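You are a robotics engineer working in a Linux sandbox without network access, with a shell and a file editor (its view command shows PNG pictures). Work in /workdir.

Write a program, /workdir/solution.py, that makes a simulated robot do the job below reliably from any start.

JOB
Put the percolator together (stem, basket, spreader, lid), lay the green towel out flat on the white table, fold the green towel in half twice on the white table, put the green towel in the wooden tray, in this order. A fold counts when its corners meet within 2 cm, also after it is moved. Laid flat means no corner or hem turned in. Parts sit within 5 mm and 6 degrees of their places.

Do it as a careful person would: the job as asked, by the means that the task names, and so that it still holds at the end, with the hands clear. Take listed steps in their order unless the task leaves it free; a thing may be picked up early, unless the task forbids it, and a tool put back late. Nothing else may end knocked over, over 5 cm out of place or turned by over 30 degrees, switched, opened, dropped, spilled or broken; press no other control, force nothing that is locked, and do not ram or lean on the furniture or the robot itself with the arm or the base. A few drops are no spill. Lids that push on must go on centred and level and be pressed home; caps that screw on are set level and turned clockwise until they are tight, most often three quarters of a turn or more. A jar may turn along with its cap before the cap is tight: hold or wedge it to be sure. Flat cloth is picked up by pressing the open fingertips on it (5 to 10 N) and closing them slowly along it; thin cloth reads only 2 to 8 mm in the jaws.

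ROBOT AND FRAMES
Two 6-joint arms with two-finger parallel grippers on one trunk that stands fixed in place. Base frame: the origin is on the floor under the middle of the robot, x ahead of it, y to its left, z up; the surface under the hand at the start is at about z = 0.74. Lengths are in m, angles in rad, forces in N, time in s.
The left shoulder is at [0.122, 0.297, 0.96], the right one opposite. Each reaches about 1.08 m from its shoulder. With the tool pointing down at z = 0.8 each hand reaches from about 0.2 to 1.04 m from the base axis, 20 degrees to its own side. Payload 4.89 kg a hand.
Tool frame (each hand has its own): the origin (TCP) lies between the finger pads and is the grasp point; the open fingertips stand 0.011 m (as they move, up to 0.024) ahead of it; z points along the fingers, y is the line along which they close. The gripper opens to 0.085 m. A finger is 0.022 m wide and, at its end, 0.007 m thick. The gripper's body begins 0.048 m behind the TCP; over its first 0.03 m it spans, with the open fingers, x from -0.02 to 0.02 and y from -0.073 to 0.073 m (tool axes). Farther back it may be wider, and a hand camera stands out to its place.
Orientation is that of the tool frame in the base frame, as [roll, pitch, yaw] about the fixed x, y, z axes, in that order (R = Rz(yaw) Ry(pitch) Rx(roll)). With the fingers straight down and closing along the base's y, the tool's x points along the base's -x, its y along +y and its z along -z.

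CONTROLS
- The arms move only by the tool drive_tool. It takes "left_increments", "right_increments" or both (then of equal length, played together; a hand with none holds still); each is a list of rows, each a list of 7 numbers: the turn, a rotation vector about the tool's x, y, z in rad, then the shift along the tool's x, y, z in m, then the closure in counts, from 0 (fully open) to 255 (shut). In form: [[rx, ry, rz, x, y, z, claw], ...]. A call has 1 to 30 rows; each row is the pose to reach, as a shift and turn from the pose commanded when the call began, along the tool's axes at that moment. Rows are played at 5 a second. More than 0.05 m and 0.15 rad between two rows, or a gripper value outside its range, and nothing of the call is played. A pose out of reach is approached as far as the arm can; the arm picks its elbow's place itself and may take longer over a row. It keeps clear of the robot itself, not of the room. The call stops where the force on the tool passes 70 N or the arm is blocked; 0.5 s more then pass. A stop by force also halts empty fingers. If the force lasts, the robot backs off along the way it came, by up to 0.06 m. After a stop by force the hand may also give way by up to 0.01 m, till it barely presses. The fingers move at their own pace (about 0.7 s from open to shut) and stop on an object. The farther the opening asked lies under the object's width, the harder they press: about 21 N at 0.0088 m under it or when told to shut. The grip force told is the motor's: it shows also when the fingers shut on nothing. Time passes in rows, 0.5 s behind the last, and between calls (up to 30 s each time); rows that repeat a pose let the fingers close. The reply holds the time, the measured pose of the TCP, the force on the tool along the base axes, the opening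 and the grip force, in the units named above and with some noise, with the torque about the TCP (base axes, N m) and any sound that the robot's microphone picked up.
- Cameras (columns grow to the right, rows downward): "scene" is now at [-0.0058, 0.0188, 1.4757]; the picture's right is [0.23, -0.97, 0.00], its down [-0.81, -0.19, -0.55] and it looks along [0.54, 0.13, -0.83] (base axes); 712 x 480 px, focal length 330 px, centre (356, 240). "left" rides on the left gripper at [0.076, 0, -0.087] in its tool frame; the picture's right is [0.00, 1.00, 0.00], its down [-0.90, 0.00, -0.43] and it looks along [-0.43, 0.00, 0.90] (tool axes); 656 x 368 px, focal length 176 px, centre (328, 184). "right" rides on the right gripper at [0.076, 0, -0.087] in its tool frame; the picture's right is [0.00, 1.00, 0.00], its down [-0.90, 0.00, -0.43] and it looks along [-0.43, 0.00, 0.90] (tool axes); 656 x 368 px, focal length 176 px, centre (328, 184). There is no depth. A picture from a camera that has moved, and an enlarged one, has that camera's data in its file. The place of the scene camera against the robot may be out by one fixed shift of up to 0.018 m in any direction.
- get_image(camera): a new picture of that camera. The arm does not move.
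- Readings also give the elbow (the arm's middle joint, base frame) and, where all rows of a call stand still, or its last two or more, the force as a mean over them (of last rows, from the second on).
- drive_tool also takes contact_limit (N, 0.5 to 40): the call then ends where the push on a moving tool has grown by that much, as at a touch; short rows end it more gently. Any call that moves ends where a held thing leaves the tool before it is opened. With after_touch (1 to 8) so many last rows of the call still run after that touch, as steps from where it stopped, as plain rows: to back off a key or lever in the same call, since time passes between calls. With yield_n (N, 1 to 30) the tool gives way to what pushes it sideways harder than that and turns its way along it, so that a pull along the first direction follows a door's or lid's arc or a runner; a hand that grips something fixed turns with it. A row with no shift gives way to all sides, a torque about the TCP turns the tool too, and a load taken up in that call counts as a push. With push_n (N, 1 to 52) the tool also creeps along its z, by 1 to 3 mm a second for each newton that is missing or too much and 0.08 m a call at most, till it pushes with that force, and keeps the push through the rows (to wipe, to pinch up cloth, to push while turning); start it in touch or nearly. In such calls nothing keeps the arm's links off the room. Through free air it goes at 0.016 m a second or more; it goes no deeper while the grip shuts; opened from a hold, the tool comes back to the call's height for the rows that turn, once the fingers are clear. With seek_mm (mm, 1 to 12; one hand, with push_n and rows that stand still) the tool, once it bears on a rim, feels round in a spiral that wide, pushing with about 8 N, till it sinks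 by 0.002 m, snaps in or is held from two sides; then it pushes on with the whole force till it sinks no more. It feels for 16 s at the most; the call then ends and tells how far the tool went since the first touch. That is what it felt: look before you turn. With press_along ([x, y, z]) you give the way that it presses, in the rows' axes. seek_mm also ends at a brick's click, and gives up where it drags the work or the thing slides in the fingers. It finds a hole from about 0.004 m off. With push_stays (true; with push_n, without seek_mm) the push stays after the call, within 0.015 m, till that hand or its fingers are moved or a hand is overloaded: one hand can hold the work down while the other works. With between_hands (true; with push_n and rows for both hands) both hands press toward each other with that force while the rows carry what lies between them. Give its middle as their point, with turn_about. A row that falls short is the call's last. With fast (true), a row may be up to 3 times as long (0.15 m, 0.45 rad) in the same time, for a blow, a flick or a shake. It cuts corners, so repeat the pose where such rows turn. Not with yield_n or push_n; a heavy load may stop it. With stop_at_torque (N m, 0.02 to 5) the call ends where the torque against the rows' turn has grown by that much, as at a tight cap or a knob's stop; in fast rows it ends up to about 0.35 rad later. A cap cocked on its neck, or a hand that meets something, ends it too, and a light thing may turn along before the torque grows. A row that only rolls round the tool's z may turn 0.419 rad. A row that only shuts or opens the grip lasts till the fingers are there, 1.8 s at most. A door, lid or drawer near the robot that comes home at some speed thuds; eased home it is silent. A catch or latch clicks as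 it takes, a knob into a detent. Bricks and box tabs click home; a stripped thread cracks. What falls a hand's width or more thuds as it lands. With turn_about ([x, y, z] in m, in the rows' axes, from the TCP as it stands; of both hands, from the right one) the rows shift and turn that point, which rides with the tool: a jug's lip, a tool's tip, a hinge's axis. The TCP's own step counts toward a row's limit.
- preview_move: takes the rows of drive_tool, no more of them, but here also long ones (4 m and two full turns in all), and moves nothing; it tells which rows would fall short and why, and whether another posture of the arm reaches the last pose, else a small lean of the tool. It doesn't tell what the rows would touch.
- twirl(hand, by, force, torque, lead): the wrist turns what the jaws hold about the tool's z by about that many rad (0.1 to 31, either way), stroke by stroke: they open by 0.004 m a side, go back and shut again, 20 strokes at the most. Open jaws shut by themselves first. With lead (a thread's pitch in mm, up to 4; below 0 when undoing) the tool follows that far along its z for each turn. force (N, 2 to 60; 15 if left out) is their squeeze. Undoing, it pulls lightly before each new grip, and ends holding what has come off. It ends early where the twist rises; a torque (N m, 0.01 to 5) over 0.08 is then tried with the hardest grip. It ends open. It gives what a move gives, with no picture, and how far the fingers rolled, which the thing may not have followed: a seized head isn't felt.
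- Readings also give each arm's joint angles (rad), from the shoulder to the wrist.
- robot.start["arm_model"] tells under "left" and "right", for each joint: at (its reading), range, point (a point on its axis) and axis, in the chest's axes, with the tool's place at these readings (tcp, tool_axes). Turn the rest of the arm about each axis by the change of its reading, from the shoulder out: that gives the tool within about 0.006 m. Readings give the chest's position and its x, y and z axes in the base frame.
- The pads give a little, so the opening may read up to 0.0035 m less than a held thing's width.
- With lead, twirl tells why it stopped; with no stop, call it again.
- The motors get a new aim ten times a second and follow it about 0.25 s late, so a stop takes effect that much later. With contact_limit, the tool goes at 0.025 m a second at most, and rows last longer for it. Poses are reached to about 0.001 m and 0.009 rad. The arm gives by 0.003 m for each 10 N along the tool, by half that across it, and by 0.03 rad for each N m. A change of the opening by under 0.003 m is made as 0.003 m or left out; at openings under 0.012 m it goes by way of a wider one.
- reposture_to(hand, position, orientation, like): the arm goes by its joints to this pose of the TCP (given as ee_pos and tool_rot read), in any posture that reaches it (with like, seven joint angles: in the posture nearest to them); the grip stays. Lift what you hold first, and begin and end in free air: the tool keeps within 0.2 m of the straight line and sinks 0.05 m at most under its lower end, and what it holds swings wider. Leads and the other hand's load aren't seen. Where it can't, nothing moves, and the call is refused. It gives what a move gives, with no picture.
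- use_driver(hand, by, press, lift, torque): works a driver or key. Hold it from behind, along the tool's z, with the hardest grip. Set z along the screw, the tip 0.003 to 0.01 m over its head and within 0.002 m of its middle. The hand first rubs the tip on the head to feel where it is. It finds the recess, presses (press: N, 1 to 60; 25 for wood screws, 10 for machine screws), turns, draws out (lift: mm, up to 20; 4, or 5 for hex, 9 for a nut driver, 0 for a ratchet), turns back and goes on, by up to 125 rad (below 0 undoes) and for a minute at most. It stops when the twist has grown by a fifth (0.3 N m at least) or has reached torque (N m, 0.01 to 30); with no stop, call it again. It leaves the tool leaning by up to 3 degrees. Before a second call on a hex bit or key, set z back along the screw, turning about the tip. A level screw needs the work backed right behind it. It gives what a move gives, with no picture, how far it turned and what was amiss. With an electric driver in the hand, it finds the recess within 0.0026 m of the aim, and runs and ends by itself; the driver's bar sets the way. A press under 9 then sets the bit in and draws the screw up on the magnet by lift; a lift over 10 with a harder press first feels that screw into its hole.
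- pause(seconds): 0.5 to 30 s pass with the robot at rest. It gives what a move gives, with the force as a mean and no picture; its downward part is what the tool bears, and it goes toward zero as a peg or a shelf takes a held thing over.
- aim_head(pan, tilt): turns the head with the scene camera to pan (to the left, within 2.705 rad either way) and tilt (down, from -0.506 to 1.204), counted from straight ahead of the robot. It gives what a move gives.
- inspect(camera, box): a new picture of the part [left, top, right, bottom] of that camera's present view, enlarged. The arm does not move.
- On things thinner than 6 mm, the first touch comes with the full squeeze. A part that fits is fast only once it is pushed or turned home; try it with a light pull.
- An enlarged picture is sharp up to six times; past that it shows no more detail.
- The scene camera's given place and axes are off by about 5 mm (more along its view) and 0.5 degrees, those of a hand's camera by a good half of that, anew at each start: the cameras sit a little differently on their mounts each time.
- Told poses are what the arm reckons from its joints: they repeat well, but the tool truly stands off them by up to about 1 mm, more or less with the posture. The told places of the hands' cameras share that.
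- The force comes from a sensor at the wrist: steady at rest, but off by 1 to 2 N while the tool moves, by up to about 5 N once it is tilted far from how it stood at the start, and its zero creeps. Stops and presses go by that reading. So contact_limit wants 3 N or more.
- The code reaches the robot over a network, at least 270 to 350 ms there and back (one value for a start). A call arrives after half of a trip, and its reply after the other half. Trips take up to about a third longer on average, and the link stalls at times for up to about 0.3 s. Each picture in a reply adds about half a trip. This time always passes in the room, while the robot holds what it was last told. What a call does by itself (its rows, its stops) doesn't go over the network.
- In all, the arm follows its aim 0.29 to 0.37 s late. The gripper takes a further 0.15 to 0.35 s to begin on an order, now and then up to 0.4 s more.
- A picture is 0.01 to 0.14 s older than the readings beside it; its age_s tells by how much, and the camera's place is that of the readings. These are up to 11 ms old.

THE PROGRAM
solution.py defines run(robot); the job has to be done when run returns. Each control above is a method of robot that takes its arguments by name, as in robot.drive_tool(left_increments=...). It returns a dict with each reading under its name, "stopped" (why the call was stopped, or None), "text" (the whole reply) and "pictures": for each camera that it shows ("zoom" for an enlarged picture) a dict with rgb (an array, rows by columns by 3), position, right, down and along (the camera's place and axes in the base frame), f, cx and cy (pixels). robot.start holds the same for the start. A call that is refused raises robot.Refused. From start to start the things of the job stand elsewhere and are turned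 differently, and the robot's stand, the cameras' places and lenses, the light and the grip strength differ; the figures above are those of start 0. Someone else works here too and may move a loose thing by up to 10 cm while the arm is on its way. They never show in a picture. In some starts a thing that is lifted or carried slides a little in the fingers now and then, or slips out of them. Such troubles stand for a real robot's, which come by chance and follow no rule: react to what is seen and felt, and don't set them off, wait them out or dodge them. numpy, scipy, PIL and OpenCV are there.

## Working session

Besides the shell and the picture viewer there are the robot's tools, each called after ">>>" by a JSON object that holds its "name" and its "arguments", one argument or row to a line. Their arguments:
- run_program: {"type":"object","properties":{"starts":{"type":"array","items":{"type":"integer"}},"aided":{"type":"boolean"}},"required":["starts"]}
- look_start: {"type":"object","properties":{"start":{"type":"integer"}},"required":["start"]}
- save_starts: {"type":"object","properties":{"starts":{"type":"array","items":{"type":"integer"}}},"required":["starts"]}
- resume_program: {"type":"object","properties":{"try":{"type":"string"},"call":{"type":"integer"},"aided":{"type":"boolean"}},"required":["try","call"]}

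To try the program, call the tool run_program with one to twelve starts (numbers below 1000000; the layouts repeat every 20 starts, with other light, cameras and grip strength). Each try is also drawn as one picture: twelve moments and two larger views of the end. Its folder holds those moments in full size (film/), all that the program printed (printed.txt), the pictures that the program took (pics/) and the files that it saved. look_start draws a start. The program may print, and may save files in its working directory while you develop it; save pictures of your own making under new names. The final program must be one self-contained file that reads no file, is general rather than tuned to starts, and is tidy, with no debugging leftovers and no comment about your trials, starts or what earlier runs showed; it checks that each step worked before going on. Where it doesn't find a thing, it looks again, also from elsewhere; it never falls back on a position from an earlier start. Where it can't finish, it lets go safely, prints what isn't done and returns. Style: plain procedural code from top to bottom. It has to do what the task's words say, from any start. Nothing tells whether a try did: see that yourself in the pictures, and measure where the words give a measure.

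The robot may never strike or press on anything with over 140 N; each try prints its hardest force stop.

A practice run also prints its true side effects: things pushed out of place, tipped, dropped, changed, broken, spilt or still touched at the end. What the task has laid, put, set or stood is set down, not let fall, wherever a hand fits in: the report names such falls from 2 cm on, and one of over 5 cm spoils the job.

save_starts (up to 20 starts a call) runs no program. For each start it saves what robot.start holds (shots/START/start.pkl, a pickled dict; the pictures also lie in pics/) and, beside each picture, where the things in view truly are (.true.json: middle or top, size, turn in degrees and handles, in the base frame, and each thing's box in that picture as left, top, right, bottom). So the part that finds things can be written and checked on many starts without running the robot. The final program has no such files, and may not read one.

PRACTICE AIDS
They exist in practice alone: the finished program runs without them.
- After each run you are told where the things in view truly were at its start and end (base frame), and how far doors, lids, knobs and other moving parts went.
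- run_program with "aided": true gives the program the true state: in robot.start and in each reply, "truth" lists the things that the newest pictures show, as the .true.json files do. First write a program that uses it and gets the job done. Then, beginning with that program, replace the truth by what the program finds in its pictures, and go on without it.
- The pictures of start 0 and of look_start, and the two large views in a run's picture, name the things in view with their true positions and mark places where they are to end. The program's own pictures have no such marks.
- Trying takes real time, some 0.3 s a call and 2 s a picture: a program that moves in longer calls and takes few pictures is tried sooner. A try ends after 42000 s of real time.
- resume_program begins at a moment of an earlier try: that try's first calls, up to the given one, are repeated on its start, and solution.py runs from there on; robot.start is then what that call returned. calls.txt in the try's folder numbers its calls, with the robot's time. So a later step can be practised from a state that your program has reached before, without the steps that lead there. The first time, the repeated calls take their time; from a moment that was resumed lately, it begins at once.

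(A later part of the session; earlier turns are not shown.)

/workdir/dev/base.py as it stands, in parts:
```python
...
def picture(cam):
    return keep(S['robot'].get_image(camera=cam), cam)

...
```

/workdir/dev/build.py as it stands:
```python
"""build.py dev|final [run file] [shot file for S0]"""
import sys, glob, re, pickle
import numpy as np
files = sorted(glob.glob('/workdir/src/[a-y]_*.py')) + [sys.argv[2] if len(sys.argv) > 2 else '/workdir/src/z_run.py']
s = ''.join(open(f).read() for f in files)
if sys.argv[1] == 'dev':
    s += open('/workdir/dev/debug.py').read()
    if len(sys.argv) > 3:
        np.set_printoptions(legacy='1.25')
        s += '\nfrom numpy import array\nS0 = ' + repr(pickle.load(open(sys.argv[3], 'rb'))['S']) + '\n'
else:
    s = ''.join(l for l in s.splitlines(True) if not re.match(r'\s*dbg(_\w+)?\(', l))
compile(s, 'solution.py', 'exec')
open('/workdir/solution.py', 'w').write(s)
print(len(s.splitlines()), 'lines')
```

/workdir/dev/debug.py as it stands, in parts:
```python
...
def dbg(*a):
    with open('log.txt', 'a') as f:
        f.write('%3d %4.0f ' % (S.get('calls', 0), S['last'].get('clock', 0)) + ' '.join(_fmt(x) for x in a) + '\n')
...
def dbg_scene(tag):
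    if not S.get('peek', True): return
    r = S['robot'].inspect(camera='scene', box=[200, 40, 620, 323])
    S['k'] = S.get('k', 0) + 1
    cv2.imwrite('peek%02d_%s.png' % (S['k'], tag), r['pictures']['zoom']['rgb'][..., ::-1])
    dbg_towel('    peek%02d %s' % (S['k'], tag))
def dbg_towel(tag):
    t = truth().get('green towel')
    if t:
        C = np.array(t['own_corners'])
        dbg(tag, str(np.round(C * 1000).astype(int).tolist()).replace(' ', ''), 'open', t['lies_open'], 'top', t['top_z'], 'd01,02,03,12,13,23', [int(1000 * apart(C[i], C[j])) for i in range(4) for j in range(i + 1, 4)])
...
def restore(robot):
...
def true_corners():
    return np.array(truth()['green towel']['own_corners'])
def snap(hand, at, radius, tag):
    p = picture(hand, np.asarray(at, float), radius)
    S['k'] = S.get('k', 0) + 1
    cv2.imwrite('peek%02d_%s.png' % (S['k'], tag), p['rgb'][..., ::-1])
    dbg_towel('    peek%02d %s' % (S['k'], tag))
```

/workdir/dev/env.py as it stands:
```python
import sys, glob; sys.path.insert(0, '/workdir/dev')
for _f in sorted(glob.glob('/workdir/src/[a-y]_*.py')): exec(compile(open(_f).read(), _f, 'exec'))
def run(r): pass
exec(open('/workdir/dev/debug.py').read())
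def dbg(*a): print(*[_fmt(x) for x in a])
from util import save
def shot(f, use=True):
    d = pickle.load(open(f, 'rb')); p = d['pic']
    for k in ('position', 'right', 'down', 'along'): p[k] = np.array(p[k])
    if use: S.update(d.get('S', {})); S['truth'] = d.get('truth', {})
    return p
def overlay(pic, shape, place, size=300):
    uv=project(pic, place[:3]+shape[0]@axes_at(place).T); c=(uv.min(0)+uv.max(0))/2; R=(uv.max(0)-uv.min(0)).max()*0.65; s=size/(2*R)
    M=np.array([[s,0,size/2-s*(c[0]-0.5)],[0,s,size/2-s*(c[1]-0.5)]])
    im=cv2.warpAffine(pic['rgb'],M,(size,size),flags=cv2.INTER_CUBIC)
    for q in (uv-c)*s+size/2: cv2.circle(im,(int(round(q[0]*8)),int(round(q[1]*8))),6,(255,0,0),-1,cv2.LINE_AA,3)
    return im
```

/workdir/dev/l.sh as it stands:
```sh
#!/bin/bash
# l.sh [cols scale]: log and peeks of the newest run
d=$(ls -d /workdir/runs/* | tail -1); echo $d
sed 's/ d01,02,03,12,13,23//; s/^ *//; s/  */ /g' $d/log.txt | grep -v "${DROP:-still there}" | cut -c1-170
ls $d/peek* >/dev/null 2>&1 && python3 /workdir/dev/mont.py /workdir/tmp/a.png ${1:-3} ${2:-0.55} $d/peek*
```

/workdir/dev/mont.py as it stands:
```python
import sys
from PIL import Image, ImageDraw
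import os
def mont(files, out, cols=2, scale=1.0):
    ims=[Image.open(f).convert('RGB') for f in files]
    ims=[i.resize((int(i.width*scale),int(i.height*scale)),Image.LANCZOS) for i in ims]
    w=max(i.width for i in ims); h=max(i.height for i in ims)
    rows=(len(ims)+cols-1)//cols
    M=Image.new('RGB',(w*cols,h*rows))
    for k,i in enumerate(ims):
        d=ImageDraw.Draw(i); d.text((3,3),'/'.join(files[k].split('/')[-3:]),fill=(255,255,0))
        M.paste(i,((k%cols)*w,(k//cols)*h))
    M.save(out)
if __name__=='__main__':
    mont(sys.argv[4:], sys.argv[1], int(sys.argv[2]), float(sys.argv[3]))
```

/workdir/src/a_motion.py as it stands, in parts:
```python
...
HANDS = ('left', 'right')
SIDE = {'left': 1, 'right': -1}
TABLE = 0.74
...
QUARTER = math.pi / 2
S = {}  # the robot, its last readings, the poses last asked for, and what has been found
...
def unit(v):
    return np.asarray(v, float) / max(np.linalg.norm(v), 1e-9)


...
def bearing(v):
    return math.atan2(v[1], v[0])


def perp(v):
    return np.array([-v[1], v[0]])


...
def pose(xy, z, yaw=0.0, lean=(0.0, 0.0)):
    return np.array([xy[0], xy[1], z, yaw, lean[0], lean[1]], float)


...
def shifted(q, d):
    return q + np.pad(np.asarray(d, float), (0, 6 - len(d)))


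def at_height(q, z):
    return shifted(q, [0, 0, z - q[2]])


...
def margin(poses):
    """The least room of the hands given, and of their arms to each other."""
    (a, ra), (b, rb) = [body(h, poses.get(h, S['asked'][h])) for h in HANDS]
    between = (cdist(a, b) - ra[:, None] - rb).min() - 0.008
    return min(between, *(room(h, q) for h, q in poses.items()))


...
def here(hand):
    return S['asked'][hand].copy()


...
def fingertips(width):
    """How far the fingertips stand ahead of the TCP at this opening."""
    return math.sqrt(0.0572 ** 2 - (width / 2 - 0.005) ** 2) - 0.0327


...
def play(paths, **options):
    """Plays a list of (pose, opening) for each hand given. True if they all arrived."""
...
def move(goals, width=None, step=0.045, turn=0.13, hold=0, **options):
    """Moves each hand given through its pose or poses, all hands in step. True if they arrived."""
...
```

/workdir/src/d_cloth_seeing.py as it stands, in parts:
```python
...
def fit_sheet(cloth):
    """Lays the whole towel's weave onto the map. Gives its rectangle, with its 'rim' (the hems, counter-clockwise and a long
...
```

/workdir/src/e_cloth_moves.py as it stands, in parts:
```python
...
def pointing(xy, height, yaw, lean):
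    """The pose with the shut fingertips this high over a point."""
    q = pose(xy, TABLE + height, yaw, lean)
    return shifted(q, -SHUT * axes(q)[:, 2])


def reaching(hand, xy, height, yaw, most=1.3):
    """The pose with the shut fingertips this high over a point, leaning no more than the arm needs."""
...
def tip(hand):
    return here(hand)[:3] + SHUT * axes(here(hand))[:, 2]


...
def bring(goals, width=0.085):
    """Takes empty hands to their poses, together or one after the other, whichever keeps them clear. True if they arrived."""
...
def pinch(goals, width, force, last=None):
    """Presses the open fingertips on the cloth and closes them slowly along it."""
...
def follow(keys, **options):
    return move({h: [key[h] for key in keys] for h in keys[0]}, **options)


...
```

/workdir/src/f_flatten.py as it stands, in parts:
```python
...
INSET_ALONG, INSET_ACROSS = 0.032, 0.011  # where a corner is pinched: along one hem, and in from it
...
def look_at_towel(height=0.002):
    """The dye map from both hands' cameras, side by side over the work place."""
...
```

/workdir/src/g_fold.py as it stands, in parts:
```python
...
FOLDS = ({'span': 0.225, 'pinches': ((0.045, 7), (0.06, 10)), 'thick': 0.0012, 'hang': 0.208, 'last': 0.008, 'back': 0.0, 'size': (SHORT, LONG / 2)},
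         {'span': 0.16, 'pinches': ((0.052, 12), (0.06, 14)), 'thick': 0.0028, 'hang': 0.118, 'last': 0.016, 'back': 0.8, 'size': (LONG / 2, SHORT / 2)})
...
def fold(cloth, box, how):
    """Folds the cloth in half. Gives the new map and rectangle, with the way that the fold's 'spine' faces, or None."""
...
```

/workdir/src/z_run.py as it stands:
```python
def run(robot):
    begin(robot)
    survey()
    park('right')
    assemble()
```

View /workdir/tmp/a.png

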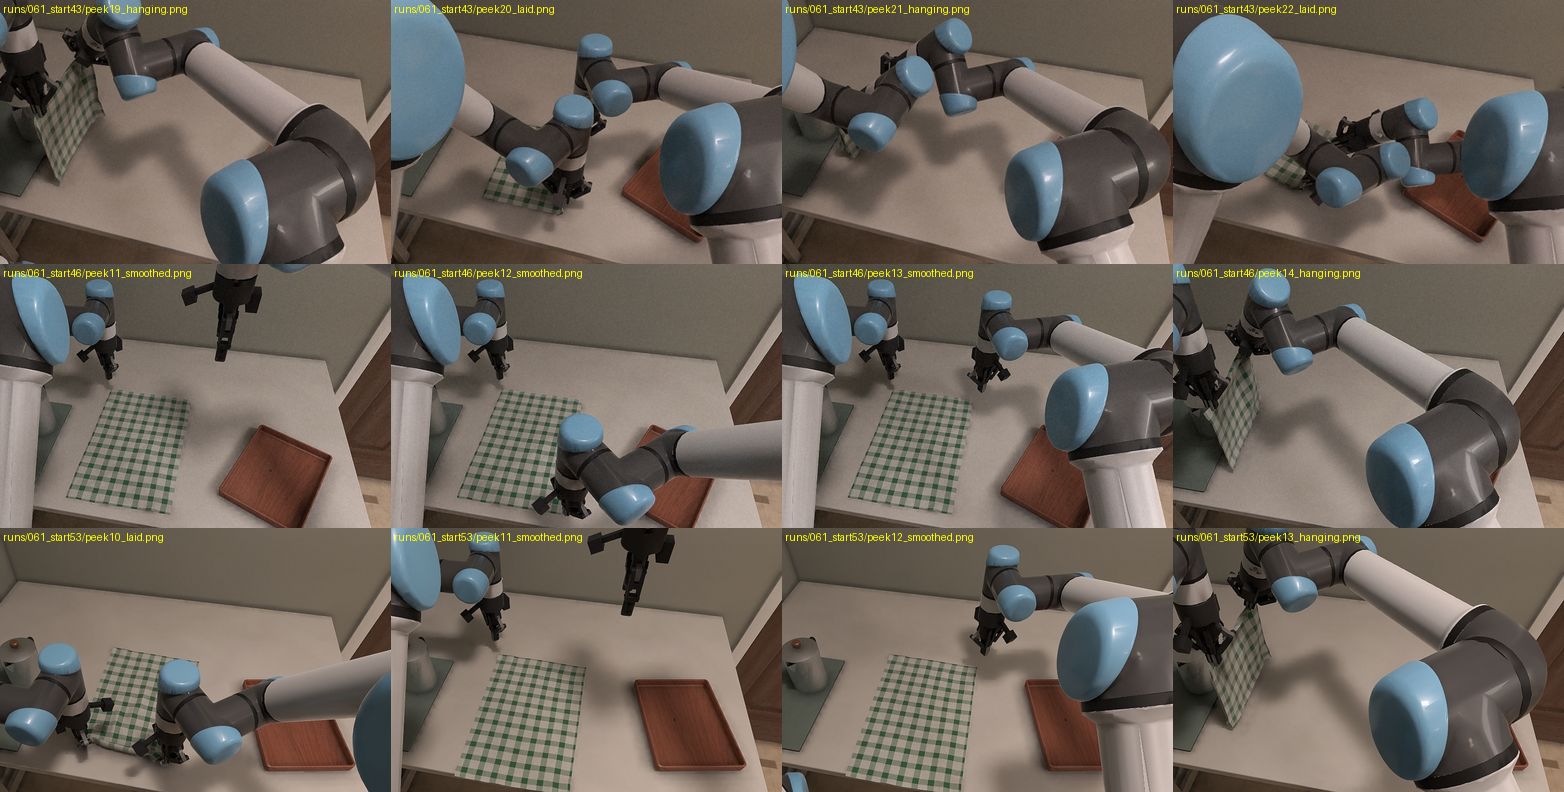

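```bash
cd /workdir && cat dev/plan.py; for s in 46 55 49 53; do echo == $s; grep -B3 -A9 FLAT runs/061_start$s/log.txt | grep -v "still" | sed 's/ d01,02,03,12,13,23//; s/^ *//; s/  */ /g' | cut -c1-190; done
```

```text
"""plan.py out.png scale  run:shotA+shotB ...   top views from shots"""
exec(open('/workdir/dev/env.py').read())
import sys, os
def topview(files, cell=float(os.environ.get('CELL',0.0011)), size=(0.54,0.54)):
    pics=[shot(f) for f in files]
    t=S['truth'].get('green towel'); C=np.array(t['own_corners'])[:,:2] if t else None
    mid=np.array([0.6,S['table']['at'][1]+0.0]) if C is None else (C.min(0)+C.max(0))/2
    out=0; sl=np.inf
    for p in pics:
        rgb,seen,xy=plan_view(p,mid,size,cell,TABLE+0.002)
        s=np.where(seen,np.linalg.norm(xy-p['position'][:2],axis=2),np.inf)
        out=np.where((s<sl)[...,None],rgb,out); sl=np.minimum(s,sl)
    im=np.ascontiguousarray(np.clip(out,0,255).astype(np.uint8)[::-1,::-1])
    f=lambda q:(int(round((xy[-1,-1,1]-q[1])/cell)),int(round((xy[-1,-1,0]-q[0])/cell)))
    if C is not None:
        for i,c in enumerate(C):
            cv2.circle(im,f(c),3,(255,0,0),1); cv2.putText(im,str(i),tuple(np.add(f(c),(5,-5)).tolist()),0,0.45,(255,0,0),1)
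    cv2.putText(im,'/'.join(files[0].split('/')[-2:]),(3,12),0,0.4,(0,0,160),1)
    return im,f,pics
def files_of(a):
    r,s=a.split(':'); d=glob.glob('/workdir/runs/%s*'%r.replace('_','_start'))[0] if '_' not in r else '/workdir/runs/'+r.replace('_','_start')
    return ['%s/shot%03d.pkl'%(d,int(k)) for k in s.split('+')]
def grid(ims,cols):
    while len(ims)%cols: ims.append(0*ims[0])
    return np.vstack([np.hstack(ims[i:i+cols]) for i in range(0,len(ims),cols)])
if __name__=='__main__':
    ims=[topview(files_of(a))[0] for a in sys.argv[2:]]
    cv2.imwrite(sys.argv[1],grid(ims,min(int(os.environ.get('COLS',3)),len(ims)))[...,::-1])
== 46
198 429 peek13 smoothed [[354,319,742],[809,309,741],[802,15,741],[355,30,741]] open 0.980 top 0.747 (455 541 289 294 532 447)
202 436 LOOK 3 #50 spread 0.942
202 436 sheet c1: 3 z 1 b0.03 h0.06 s 7 | c0: 0 z 2 b0.06 h0.12 s13 | c3: 2 z 1 b0.27 h0.16 s10 | c2: 2 z 1 b0.01 h0.02 s 8 | 0.980 0.747
202 436 FLAT [[354,319,742],[809,309,741],[802,15,741],[355,30,741]] open 0.980 top 0.747 (455 541 289 294 532 447)
202 436 FOLD -0.083 -0.003 [0.5813 0.1691]
209 457 pinched (left [ 0.582 0.2816 0.7655 -1.5735] 0.0024 8) (right [0.5811 0.0558 0.7658 1.5681] 0.0028 13)
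210 458 pinched (left [ 0.5814 0.2814 0.7747 -1.5735] 0.0024 8) (right [0.581 0.0554 0.7738 1.5681] 0.0028 12)
210 458 lay 0.093 end [0.575 0.06 ] way 4.712 margin 0.033
212 465 peek14 hanging [[426,359,757],[466,363,758],[745,371,797],[716,365,761]] open 0.090 top 0.985 (40 321 290 281 250 46)
214 471 peek15 laid [[425,262,741],[450,273,741],[741,248,741],[716,267,744]] open 0.500 top 0.764 (27 316 291 292 266 31)
214 471 pinched (left [0.462 0.06 0.7723 0. ] 0.0024 8) (right [0.6902 0.0595 0.7755 3.1416] 0.0024 13)
== 55
198 471 peek12 smoothed [[333,223,742],[787,201,745],[773,-94,741],[346,-66,745]] open 0.950 top 0.755 (454 542 289 295 515 427)
202 478 LOOK 3 #48 spread 0.906
202 478 sheet c1: 1 z 5 b0.01 h0.06 s 7 | c0: 2 z 2 b0.02 h0.16 s15 | c3: 1 z 5 b0.12 h0.08 s29 | c2: 2 z 1 b0.01 h0.02 s 8 | 0.950 0.755
202 478 FLAT [[333,223,742],[787,201,745],[773,-94,741],[346,-66,745]] open 0.950 top 0.755 (454 542 289 295 515 427)
202 478 FOLD -0.083 -0.000 [0.5623 0.0714]
209 502 pinched (left [ 0.5627 0.1837 0.7656 -1.571 ] 0.0055 4) (right [ 0.5626 -0.0414 0.7657 1.5706] 0.0068 4)
210 505 pinched (left [ 0.5622 0.1845 0.7745 -1.571 ] 0.0025 21) (right [ 0.5623 -0.0415 0.7743 1.5706] 0.0025 21)
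210 505 lay 0.067 end [ 0.575 -0.04 ] way 4.712 margin 0.039
212 511 peek13 hanging [[423,259,756],[456,285,756],[747,275,788],[712,257,760]] open 0.090 top 0.992 (42 325 289 292 257 48)
214 517 peek14 laid [[417,162,741],[452,172,748],[747,147,741],[713,164,741]] open 0.510 top 0.768 (37 330 296 296 261 38)
214 517 pinched (left [ 0.462 -0.04 0.7723 0. ] 0.0025 21) (right [ 0.688 -0.04 0.7723 3.1416] 0.0029 20)
== 49
190 404 peek12 smoothed [[411,169,741],[857,150,741],[852,-144,741],[400,-119,741]] open 0.990 top 0.749 (446 540 288 294 530 452)
194 410 LOOK 3 #48 spread 0.933
194 410 sheet c1: 5 z 1 b0.05 h0.07 s15 | c0: 3 z 1 b0.22 h0.19 s16 | c3: 0 z 1 b0.26 h0.15 s 7 | c2: 1 z 1 b0.01 h0.03 s 9 | 0.990 0.749
194 410 FLAT [[411,169,741],[857,150,741],[852,-144,741],[400,-119,741]] open 0.990 top 0.749 (446 540 288 294 530 452)
194 410 FOLD -0.083 -0.018 [0.6298 0.0142]
201 432 pinched (left [ 0.6326 0.1262 0.7651 -1.5884] 0.0020 31) (right [ 0.6285 -0.0975 0.7656 1.5532] 0.0035 4)
202 434 pinched (left [ 0.6316 0.1263 0.7737 -1.5884] 0.0020 30) (right [ 0.6278 -0.0985 0.7742 1.5532] 0.0020 35)
202 434 lay 0.067 end [ 0.625 -0.08 ] way 4.712 margin 0.034
204 440 peek13 hanging [[479,220,759],[499,225,756],[784,242,766],[769,229,761]] open 0.070 top 0.988 (20 305 290 285 270 20)
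206 446 peek14 laid [[473,121,747],[484,130,741],[777,131,741],[764,129,741]] open 0.490 top 0.764 (15 304 291 293 280 13)
206 446 pinched (left [ 0.5148 -0.0804 0.7729 0. ] 0.0020 31) (right [ 0.7374 -0.08 0.7723 3.1416] 0.0020 34)
== 53
190 412 peek12 smoothed [[759,-11,742],[311,-14,745],[309,278,740],[763,285,744]] open 0.990 top 0.748 (448 534 296 292 541 454)
194 419 LOOK 3 #47 spread 0.923
194 419 sheet c3: 4 z 4 b0.12 h0.06 s 6 | c2: 1 z 0 b0.09 h0.24 s11 | c1: 5 z 5 b0.18 h0.10 s16 | c0: 1 z 2 b0.02 h0.06 s10 | 0.990 0.748
194 419 FLAT [[759,-11,742],[311,-14,745],[309,278,740],[763,285,744]] open 0.990 top 0.748 (448 534 296 292 541 454)
194 419 FOLD -0.083 0.006 [0.5345 0.1351]
201 437 pinched (left [ 0.534 0.2471 0.7653 -1.5648] 0.0021 39) (right [0.5357 0.0246 0.7656 1.5768] 0.0021 39)
202 439 pinched (left [ 0.5327 0.2473 0.7741 -1.5648] 0.0021 39) (right [0.5357 0.0248 0.7747 1.5768] 0.0021 39)
202 439 lay 0.081 end [0.575 0.02 ] way 4.712 margin 0.025
204 446 peek13 hanging [[729,347,768],[722,302,766],[436,333,758],[439,348,758]] open 0.070 top 0.991 (45 293 290 287 286 15)
206 451 peek14 laid [[718,234,745],[702,217,741],[426,224,743],[422,229,748]] open 0.480 top 0.763 (23 292 296 276 280 8)
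206 451 pinched (left [0.4637 0.02 0.7723 0. ] 0.0021 39) (right [0.6846 0.0214 0.7705 3.1416] 0.0021 39)
```

```bash
cd /workdir && grep -h "pack #" runs/061_start{46,55,53}/log.txt | cut -c1-60; python3 dev/plan.py tmp/a.png 061_46:49+50 061_55:47+48 061_53:46+47 061_46:53+54 061_55:51+52 061_53:50+51
```

```text
221  485   pack #54 [312. 300. 223. 224.] fill 0.982
242  532   pack #61 [226. 219. 161. 138.] fill 0.963
221  532   pack #52 [323. 297. 218. 222.] fill 0.967
213  466   pack #51 [294. 292. 222. 222.] fill 0.989
234  515   pack #58 [242. 237. 154. 153.] fill 0.955
```

View /workdir/tmp/a.png

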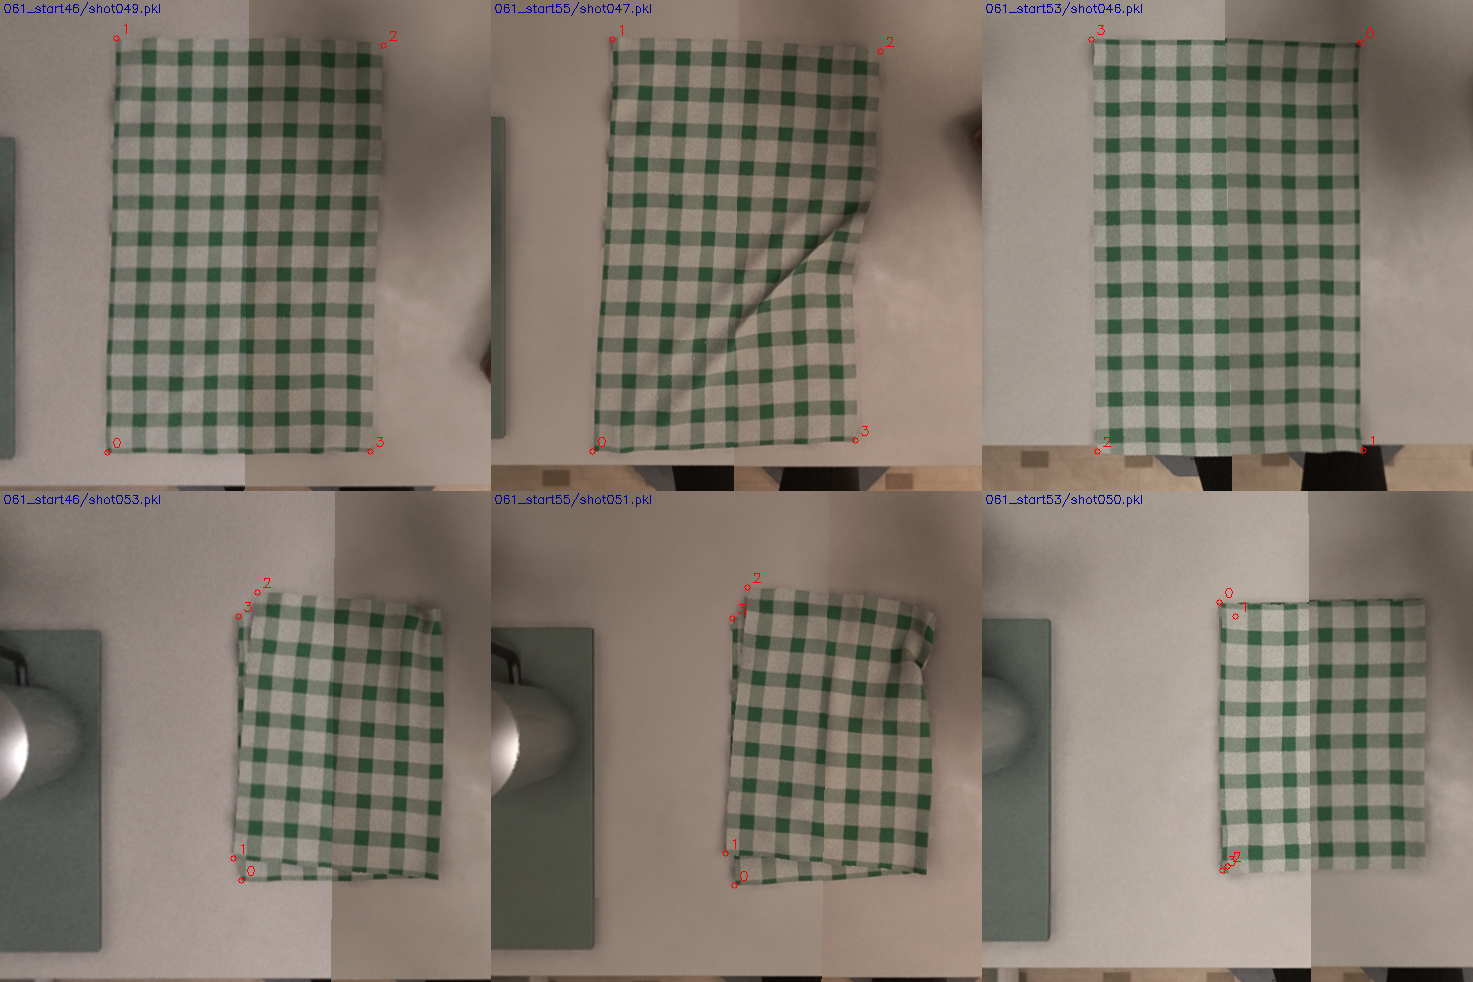

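```bash
cd /workdir && for r in 052 053 054 055 056 057 058; do echo $r $(ls runs/${r}_start31 | grep peek | tr '\n' ' '); done; python3 dev/mont.py tmp/a.png 3 0.8 $(ls runs/055_start31/peek* | head -9)
```

```text
052 peek01_l.png peek02_l.png peek03_l.png peek04_l.png peek05_l.png peek06_l.png
053 peek01_hanging.png peek02_laid.png
054 peek01_l.png peek02_l.png peek03_l.png peek04_l.png peek05_l.png peek06_l.png
055
056 peek01_hanging.png peek02_laid.png peek03_under.png peek04_shut.png peek05_turned.png peek06_in.png
057 peek01_hanging.png peek02_laid.png
058 peek01_l.png peek02_l.png peek03_l.png peek04_l.png peek05_l.png peek06_l.png peek07_l.png peek08_l.png peek09_l.png peek10_l.png peek11_l.pngls: cannot access 'runs/055_start31/peek*': No such file or directory
Traceback (most recent call last):
  File "/workdir/dev/mont.py", line 15, in <module>
    mont(sys.argv[4:], sys.argv[1], int(sys.argv[2]), float(sys.argv[3]))
    ~~~~^^^^^^^^^^^^^^^^^^^^^^^^^^^^^^^^^^^^^^^^^^^^^^^^^^^^^^^^^^^^^^^^^
  File "/workdir/dev/mont.py", line 7, in mont
    w=max(i.width for i in ims); h=max(i.height for i in ims)
ValueError: max() iterable argument is empty
```

View /workdir/tmp/a.png

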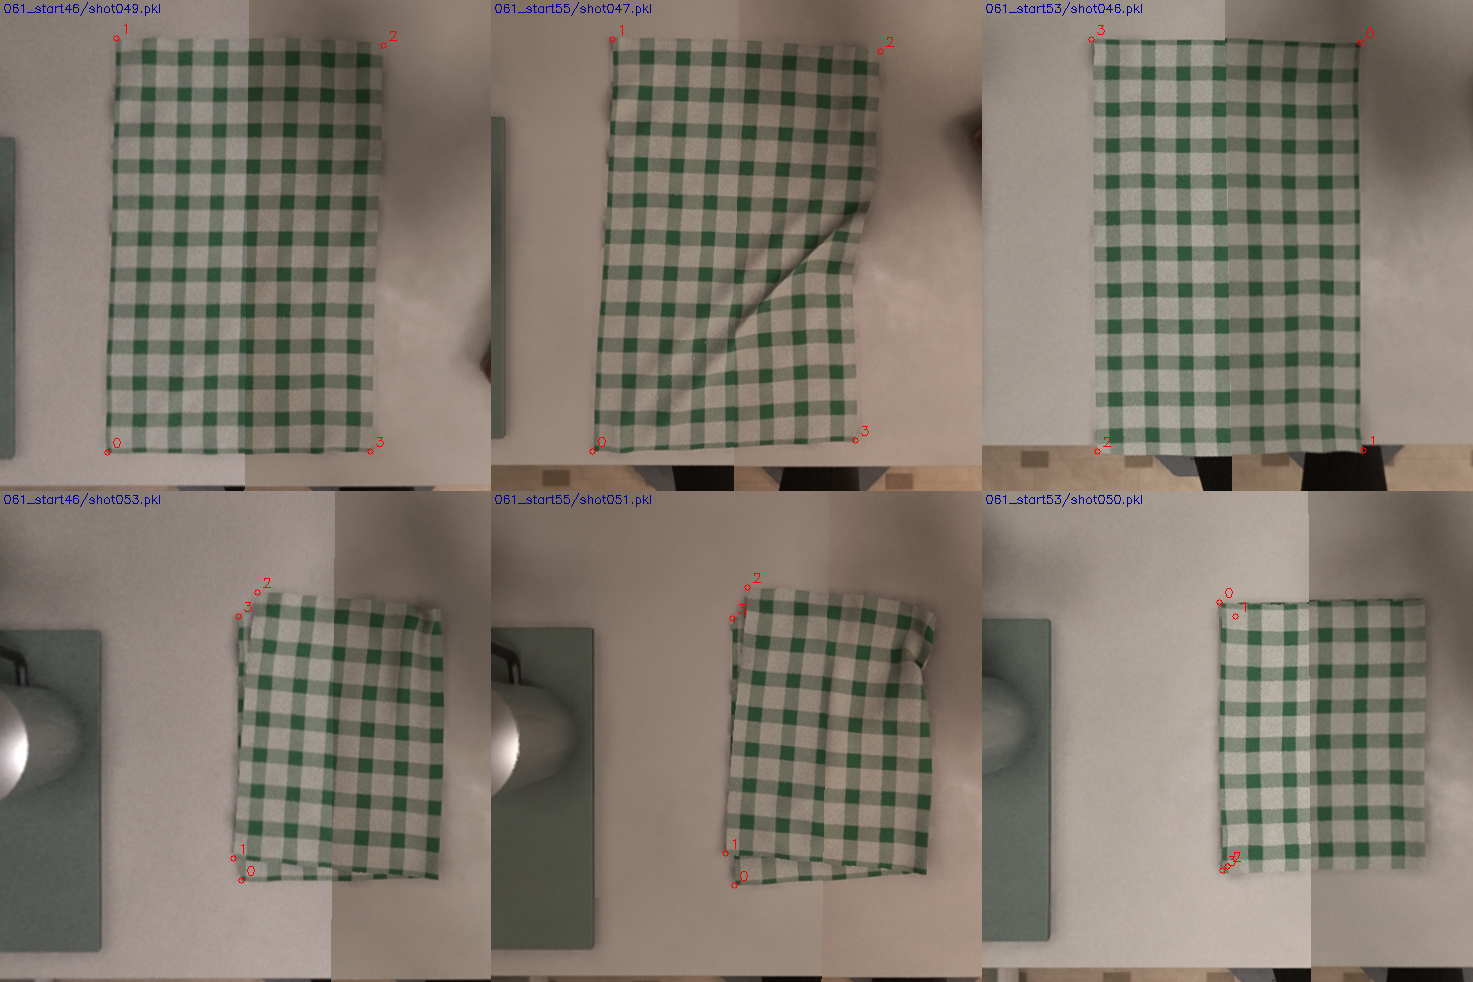

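```bash
cd /workdir && python3 dev/mont.py tmp/a.png 4 0.6 runs/058_start31/peek* && sed 's/ d01,02,03,12,13,23//; s/^ *//; s/  */ /g' runs/058_start31/log.txt | cut -c1-160; tail -22 runs/058_start31/solution.py >/dev/null; sed -n '/^def run/,/^import pickle/p' runs/058_start31/solution.py | head -40
```

```text
6 378 jaws 0.0632 0.0619 3.900 (1.000 0.700 12.300) 0.290 0.7428
7 378 peek01 l [[691,153,744],[688,152,741],[407,151,741],[416,153,741]] open 0.490 top 0.760 (4 284 275 281 272 9)
8 381 jaws 0.0561 0.0580 2.400 (0.400 -1.400 9.300) 0.140 0.7427
9 381 peek02 l [[687,154,744],[684,153,741],[412,153,741],[421,155,741]] open 0.480 top 0.764 (4 275 266 272 263 9)
10 383 jaws 0.0491 0.0491 2.300 (-0.400 -1.400 9.100) 0.190 0.7427
11 383 peek03 l [[683,153,744],[680,153,741],[415,152,741],[424,154,741]] open 0.470 top 0.768 (4 268 259 265 256 9)
12 386 jaws 0.0437 0.0433 1.000 (1.300 0.500 8.100) 0.220 0.7425
13 386 peek04 l [[680,154,744],[677,153,741],[418,152,741],[427,154,741]] open 0.460 top 0.769 (4 262 253 259 250 9)
14 388 jaws 0.0359 0.0359 2.900 (-0.500 -0.500 11.400) 0.220 0.7426
15 388 peek05 l [[676,153,744],[673,152,741],[422,152,741],[430,154,741]] open 0.450 top 0.770 (4 254 246 251 243 8)
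16 392 jaws 0.0296 0.0300 2.000 (-0.600 -1.100 8.900) 0.220 0.7427
17 392 peek06 l [[674,153,744],[670,152,741],[425,152,741],[434,154,741]] open 0.430 top 0.772 (5 249 240 245 236 9)
18 394 jaws 0.0235 0.0225 0.500 (-0.700 1.000 8.800) 0.160 0.7426
19 394 peek07 l [[671,153,744],[668,152,741],[428,152,741],[437,154,741]] open 0.420 top 0.771 (4 243 234 240 231 9)
20 397 jaws 0.0168 0.0176 2.900 (0.600 -0.800 8.400) 0.090 0.7425
21 397 peek08 l [[667,154,744],[664,153,741],[432,152,741],[441,154,741]] open 0.420 top 0.772 (4 235 226 232 223 9)
22 400 jaws 0.0115 0.0120 1.900 (0.400 -1.300 6.800) 0.140 0.7426
23 400 peek09 l [[669,153,744],[668,151,741],[436,154,741],[445,155,741]] open 0.420 top 0.773 (3 233 224 232 223 9)
24 402 jaws 0.0084 0.0092 8.100 (0.600 -1.700 8.500) 0.070 0.7427
25 402 peek10 l [[667,154,744],[668,152,741],[438,155,741],[448,156,741]] open 0.410 top 0.774 (3 229 219 230 220 10)
26 409 jaws 0.0084 0.0032 8.600 (0.800 -1.600 8.100) 0.100 0.7427
27 409 peek11 l [[667,152,744],[668,150,741],[438,155,741],[448,156,741]] open 0.400 top 0.774 (3 229 219 230 220 10)
27 409 real time 294
def run(robot):
    restore(robot)
    move({h: at_height(here(h), TABLE + fingertips(0.07) + 0.005) for h in HANDS}, width=0.07, step=0.02)
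    move({h: here(h) for h in HANDS}, hold=4, push_n=8)
    for w in (*np.arange(0.0635, 0.0135, -0.0065), 0.012, 0.006, 0):
        play({h: [(here(h), w)] for h in HANDS}, push_n=8)
        dbg('jaws %.4f %.4f' % (opening('left'), opening('right')), S['last']['left_grip_force'], S['last']['left_force'], S['last']['left_wrist_torque'][1], '%.4f' % (measured('left')[2] - fingertips(opening('left'))))
        snap('left', np.append(tip('left')[:2] + [0, 0.02], 0.75), 0.03, 'l')

import pickle, time, traceback
def run(robot):
    try:
        _run(_Spy(robot))
    except Exception:
        dbg(traceback.format_exc())
        print(traceback.format_exc()[-400:])
    dbg('real time %.0f' % (time.time() - _T0))
def restore(robot):
    S.update(robot=robot, lens={}, mount={h: np.zeros(6) for h in HANDS})
    S['last'] = robot.pause(seconds=0.5)
    S['asked'] = {h: measured(h) for h in HANDS}
    S['width'] = {h: opening(h) if opening(h) > 0.012 else 0.0 for h in HANDS}
    for h in HANDS:
        pic, q = robot.get_image(camera=h)['pictures'][h], measured(h)
        R = axes(q)
        S['lens'][h] = dict(pic, position=R.T @ (pic['position'] - q[:3]), **{k: R.T @ pic[k] for k in ('right', 'down', 'along')})
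    S.update(S0); S['assembled'] = True
    find_work_place()
def true_corners():
    return np.array(truth()['green towel']['own_corners'])
def snap(hand, at, radius, tag):
    p = picture(hand, np.asarray(at, float), radius)
    S['k'] = S.get('k', 0) + 1
    cv2.imwrite('peek%02d_%s.png' % (S['k'], tag), p['rgb'][..., ::-1])
    dbg_towel('    peek%02d %s' % (S['k'], tag))

from numpy import array
S0 = {'table': {'score': 0.6264400941971962, 'at': array([0.6275, 0.0475]), 'turn': 0.0, 'size': array([0.82, 1.27])}, 'board': {'score': 0.6442230372902027, 'at': array([0.4235, 0.4455]), 'turn': 0.0, 'size': array([0.35, 0.25])}, 'tray': {'score': 0.9444335952650007, 'at': array([ 0.4715, -0.3705]), 'turn': -0.2617993877991494, 'size': array([0.3  , 0.225])}, 'mount': {'left': array([ 1.54340911e-03, -1.10069918e-03,  3.00528457e-03,  2.62034055e-03,
        2.05230890e-03, -2.54579343e-05]), 'right': array([ 2.15457486e-04,  5.63455177e-05, -2.92193921e-03, -1.13492277e-03,
       -2.64514800e-03, -2.03192069e-03])}, 'pot': array([ 0.48494218,  0.3852151 ,  0.749     ,  0.        ,  0.        ,
```

View /workdir/tmp/a.png

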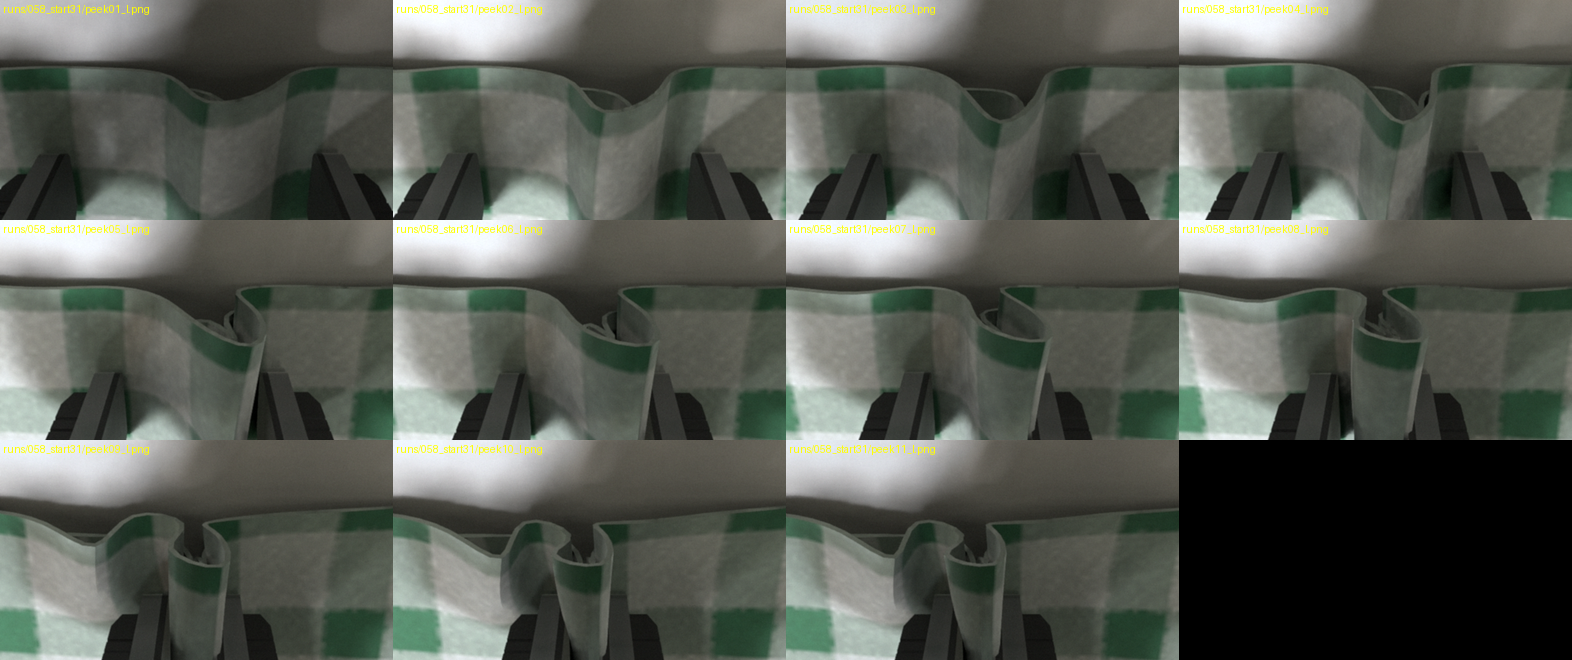

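```bash
cd /workdir && cat > dev/r3.py <<'E'


def run(robot):
    restore(robot)
    S['more'] = True
    picture('left', np.append(S['middle'], TABLE), 0.1)
    C = true_corners()[:, :2]
    dbg_towel('start')
    order = np.argsort(C[:, 0])
    near, far = [sorted(order[k:k + 2], key=lambda i: -C[i, 1]) for k in (0, 2)]
    u = unit(C[far].mean(0) - C[near].mean(0)); way = bearing(u)
    a, w = 0.02, 0.034
    d = a + w / 2
    poses = {h: reaching(h, C[i] + a * u - SIDE[h] * INSET_ACROSS * perp(u), 0.005, way - SIDE[h] * QUARTER, 0.14) for h, i in zip(HANDS, near)}
    dbg('margin', margin(poses))
    bring({h: at_height(q, TABLE + 0.08) for h, q in poses.items()}, w)
    pinch(poses, w, 8)
    for h in HANDS:
        snap(h, tip(h), 0.04, 'pinched' + h[0])
    C = true_corners()[:, :2]
    starts = {h: tip(h)[:2] for h in HANDS}
    ends = {h: C[i] - d * u - SIDE[h] * INSET_ACROSS * perp(u) for h, i in zip(HANDS, far)}
    top = 0.227 - d - 0.008
    def key(t, z):
        return {h: pointing(starts[h] + t * (ends[h] - starts[h]), z, way - SIDE[h] * QUARTER, (0, 0)) for h in HANDS}
    follow([key(0.02, 0.015), key(0.2, 0.5 * top), key(0.42, 0.94 * top), key(0.5, top), key(0.85, 0.3 * top + 0.008)], step=0.02)
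    dbg_scene('over')
    C = true_corners()[:, :2]
    ends = {h: C[i] - d * u - SIDE[h] * INSET_ACROSS * perp(u) for h, i in zip(HANDS, far)}
    follow([key(1, 0.008)], step=0.015, hold=1)
    for h in HANDS:
        snap(h, tip(h), 0.06, 'down' + h[0])
    play({h: [(pose(tip(h)[:2] + 0.5 * v * u, TABLE + 0.008 + fingertips(v), here(h)[3]), v) for v in np.linspace(0, 0.05, 7)] for h in HANDS})
    for h in HANDS:
        snap(h, tip(h), 0.06, 'open' + h[0])
    move({h: [shifted(here(h), 0.055 * u), shifted(here(h), [*(0.055 * u), 0.04])] for h in HANDS}, step=0.012)
    for h in HANDS:
        snap(h, np.append(ends[h], TABLE), 0.06, 'wiped' + h[0])
    look_at_towel()
    dbg_towel('end #%d' % S['n'])
E
python3 dev/build.py dev dev/r3.py runs/047_start31/shot027.pkl
```

```text
1638 lines
```

>>> {"name": "resume_program", "arguments": {
  "try": "050_start31",
  "call": 139,
  "aided": true
}}

```text
start 31: the program ran to its end; ended at 361 s after 27 calls; force stops 0; side effects: none; picture: runs/062_start31/film.png
truly, at the start (base frame, m): pump stem middle [0.588, 0.564, 0.811], turned 146.0 degrees; coffee basket middle [0.442, 0.565, 0.769], turned -5.0 degrees; spreader disc middle [0.322, 0.584, 0.755], turned 170.0 degrees; percolator lid middle [0.329, 0.338, 0.767], turned 93.0 degrees; green towel middle [0.491, 0.155, 0.757], its own corners [[0.467, 0.282, 0.741], [0.403, 0.184, 0.741], [0.571, 0.094, 0.741], [0.537, 0.273, 0.741]], 31% lying open; white table top [0.625, 0.045, 0.74], turned -90.0 degrees; linen tray top [0.472, -0.373, 0.745], turned -104.0 degrees; percolator pot middle [0.495, 0.385, 0.814], turned -90.0 degrees; draining board middle [0.425, 0.445, 0.744], turned -90.0 degrees
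truly, at the end (base frame, m): pump stem middle [0.588, 0.564, 0.811], turned 146.0 degrees; coffee basket middle [0.442, 0.565, 0.769], turned -5.0 degrees; spreader disc middle [0.322, 0.584, 0.755], turned 170.0 degrees; percolator lid middle [0.329, 0.338, 0.767], turned 93.0 degrees; green towel middle [0.663, 0.064, 0.744], its own corners [[0.749, -0.1, 0.743], [0.723, -0.091, 0.758], [0.723, 0.199, 0.748], [0.792, 0.19, 0.741]], 49% lying open; white table top [0.625, 0.045, 0.74], turned -90.0 degrees; linen tray top [0.472, -0.373, 0.745], turned -104.0 degrees; percolator pot middle [0.495, 0.385, 0.814], turned -90.0 degrees; wooden tray middle [0.472, -0.373, 0.754], turned -104.0 degrees; draining board middle [0.425, 0.445, 0.744], turned -90.0 degrees
```

```bash
cd /workdir; dev/l.sh 3 0.7
```

```text
/workdir/runs/062_start31
4 310 start [[763,-91,743],[310,-113,743],[293,177,741],[743,196,741]] open 0.980 top 0.750 (453 541 287 290 531 450)
4 310 margin 0.083
9 333 pinched (left [ 0.3141 0.1669 0.767 -1.5254] 0.0032 7) (right [ 0.3282 -0.1015 0.7657 1.6162] 0.0023 26)
10 333 [[749,-96,743],[328,-111,741],[311,181,740],[733,195,741]] open 0.960 top 0.757 (421 518 291 292 507 422)
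11 333 peek01 pinchedl [[749,-96,743],[328,-111,741],[311,181,740],[733,195,741]] open 0.960 top 0.757 (421 518 291 292 507 422)
12 333 peek02 pinchedr [[749,-96,743],[328,-111,741],[311,181,740],[733,195,741]] open 0.960 top 0.757 (421 518 291 292 507 422)
14 341 peek03 over [[748,-97,743],[654,-99,799],[638,194,796],[733,195,741]] open 0.510 top 0.815 (109 315 292 293 309 109)
16 344 peek04 downl [[753,-96,743],[710,-97,748],[694,196,742],[745,197,741]] open 0.480 top 0.767 (43 297 293 293 296 51)
17 344 peek05 downr [[753,-96,743],[710,-97,748],[694,196,742],[745,197,741]] open 0.480 top 0.767 (43 297 293 293 296 51)
19 347 peek06 openl [[753,-95,743],[711,-91,747],[691,202,745],[747,197,741]] open 0.490 top 0.766 (42 303 292 293 290 56)
20 347 peek07 openr [[753,-95,743],[711,-91,747],[691,202,745],[747,197,741]] open 0.490 top 0.766 (42 303 292 293 290 56)
22 351 peek08 wipedl [[749,-100,743],[723,-91,758],[723,199,748],[792,190,741]] open 0.490 top 0.766 (31 300 293 290 289 69)
23 351 peek09 wipedr [[749,-100,743],[723,-91,758],[723,199,748],[792,190,741]] open 0.490 top 0.766 (31 300 293 290 289 69)
27 360 end #12 [[749,-100,743],[723,-91,758],[723,199,748],[792,190,741]] open 0.490 top 0.766 (31 300 293 290 289 69)
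27 360 real time 935
```

View /workdir/tmp/a.png

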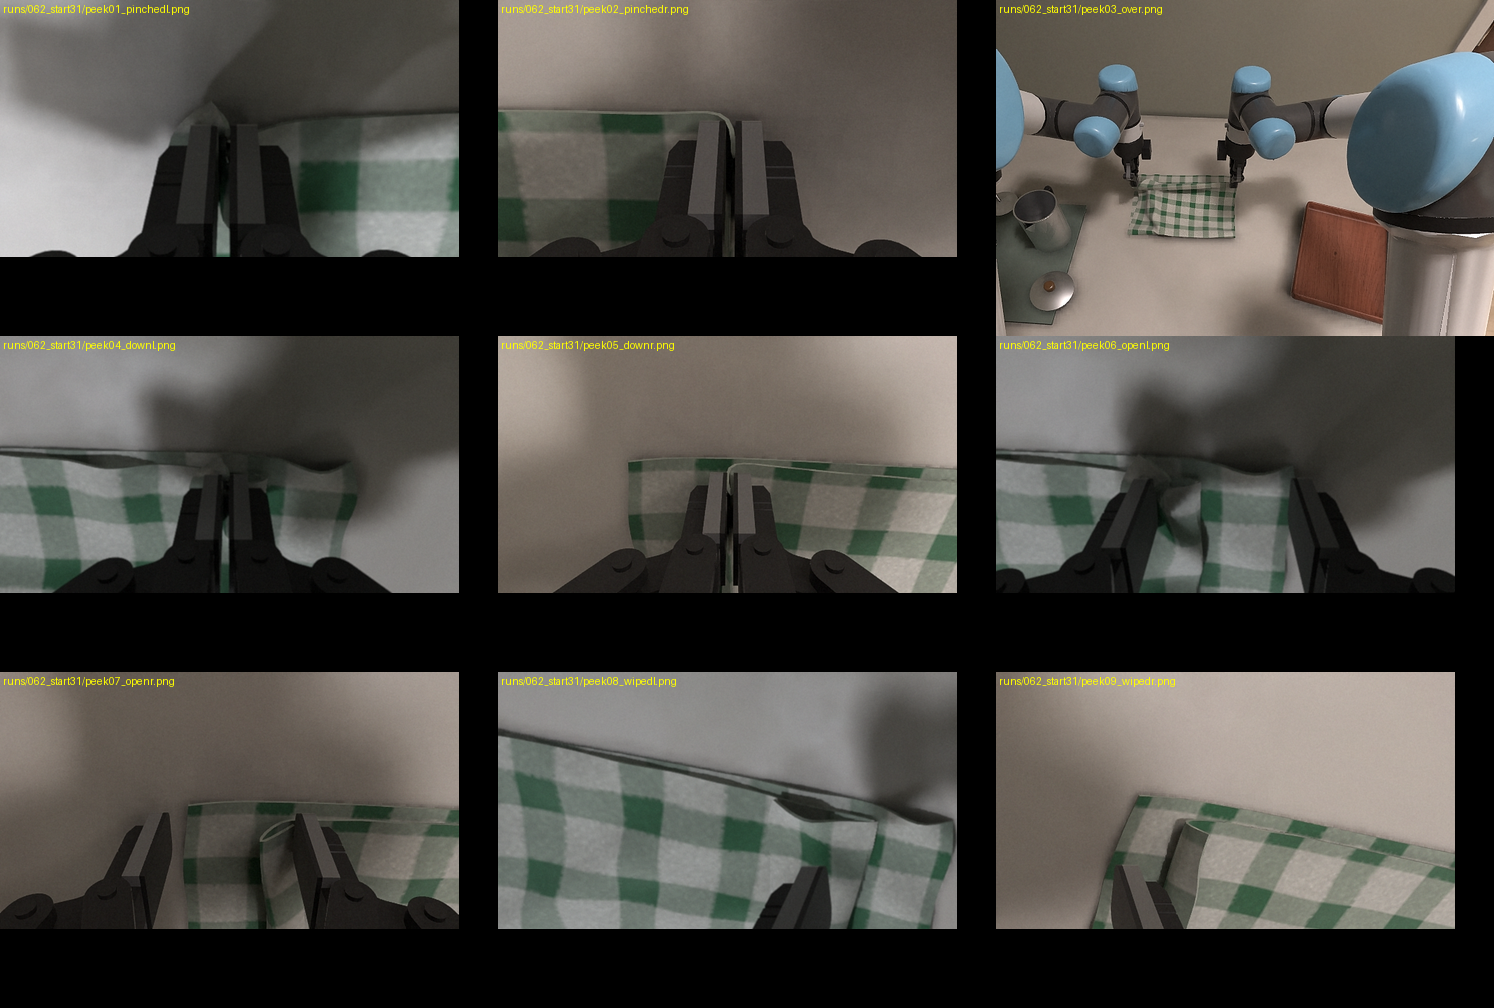

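```bash
cd /workdir && cat > dev/r3.py <<'E'


def run(robot):
    restore(robot)
    global dbg_pinched
    old = dbg_pinched
    def dbg_pinched(hands):
        old(hands)
        S['np'] = S.get('np', 0) + 1
        if S['np'] % 3 != 2:
            for h in hands:
                snap(h, tip(h), 0.05, h[0])
    FOLDS[0].update(pinches=((0.034, 9), (0.04, 12)), hang=0.213)
    FOLDS[1].update(pinches=((0.038, 10), (0.045, 12)), hang=0.136)
    cloth = look_at_towel()
    state = cloth, fit_sheet(cloth)
    dbg_towel('FLAT')
    for how in FOLDS:
        state = state and fold(*state, how)
E
python3 dev/build.py dev dev/r3.py runs/047_start31/shot027.pkl
```

```text
1617 lines
```

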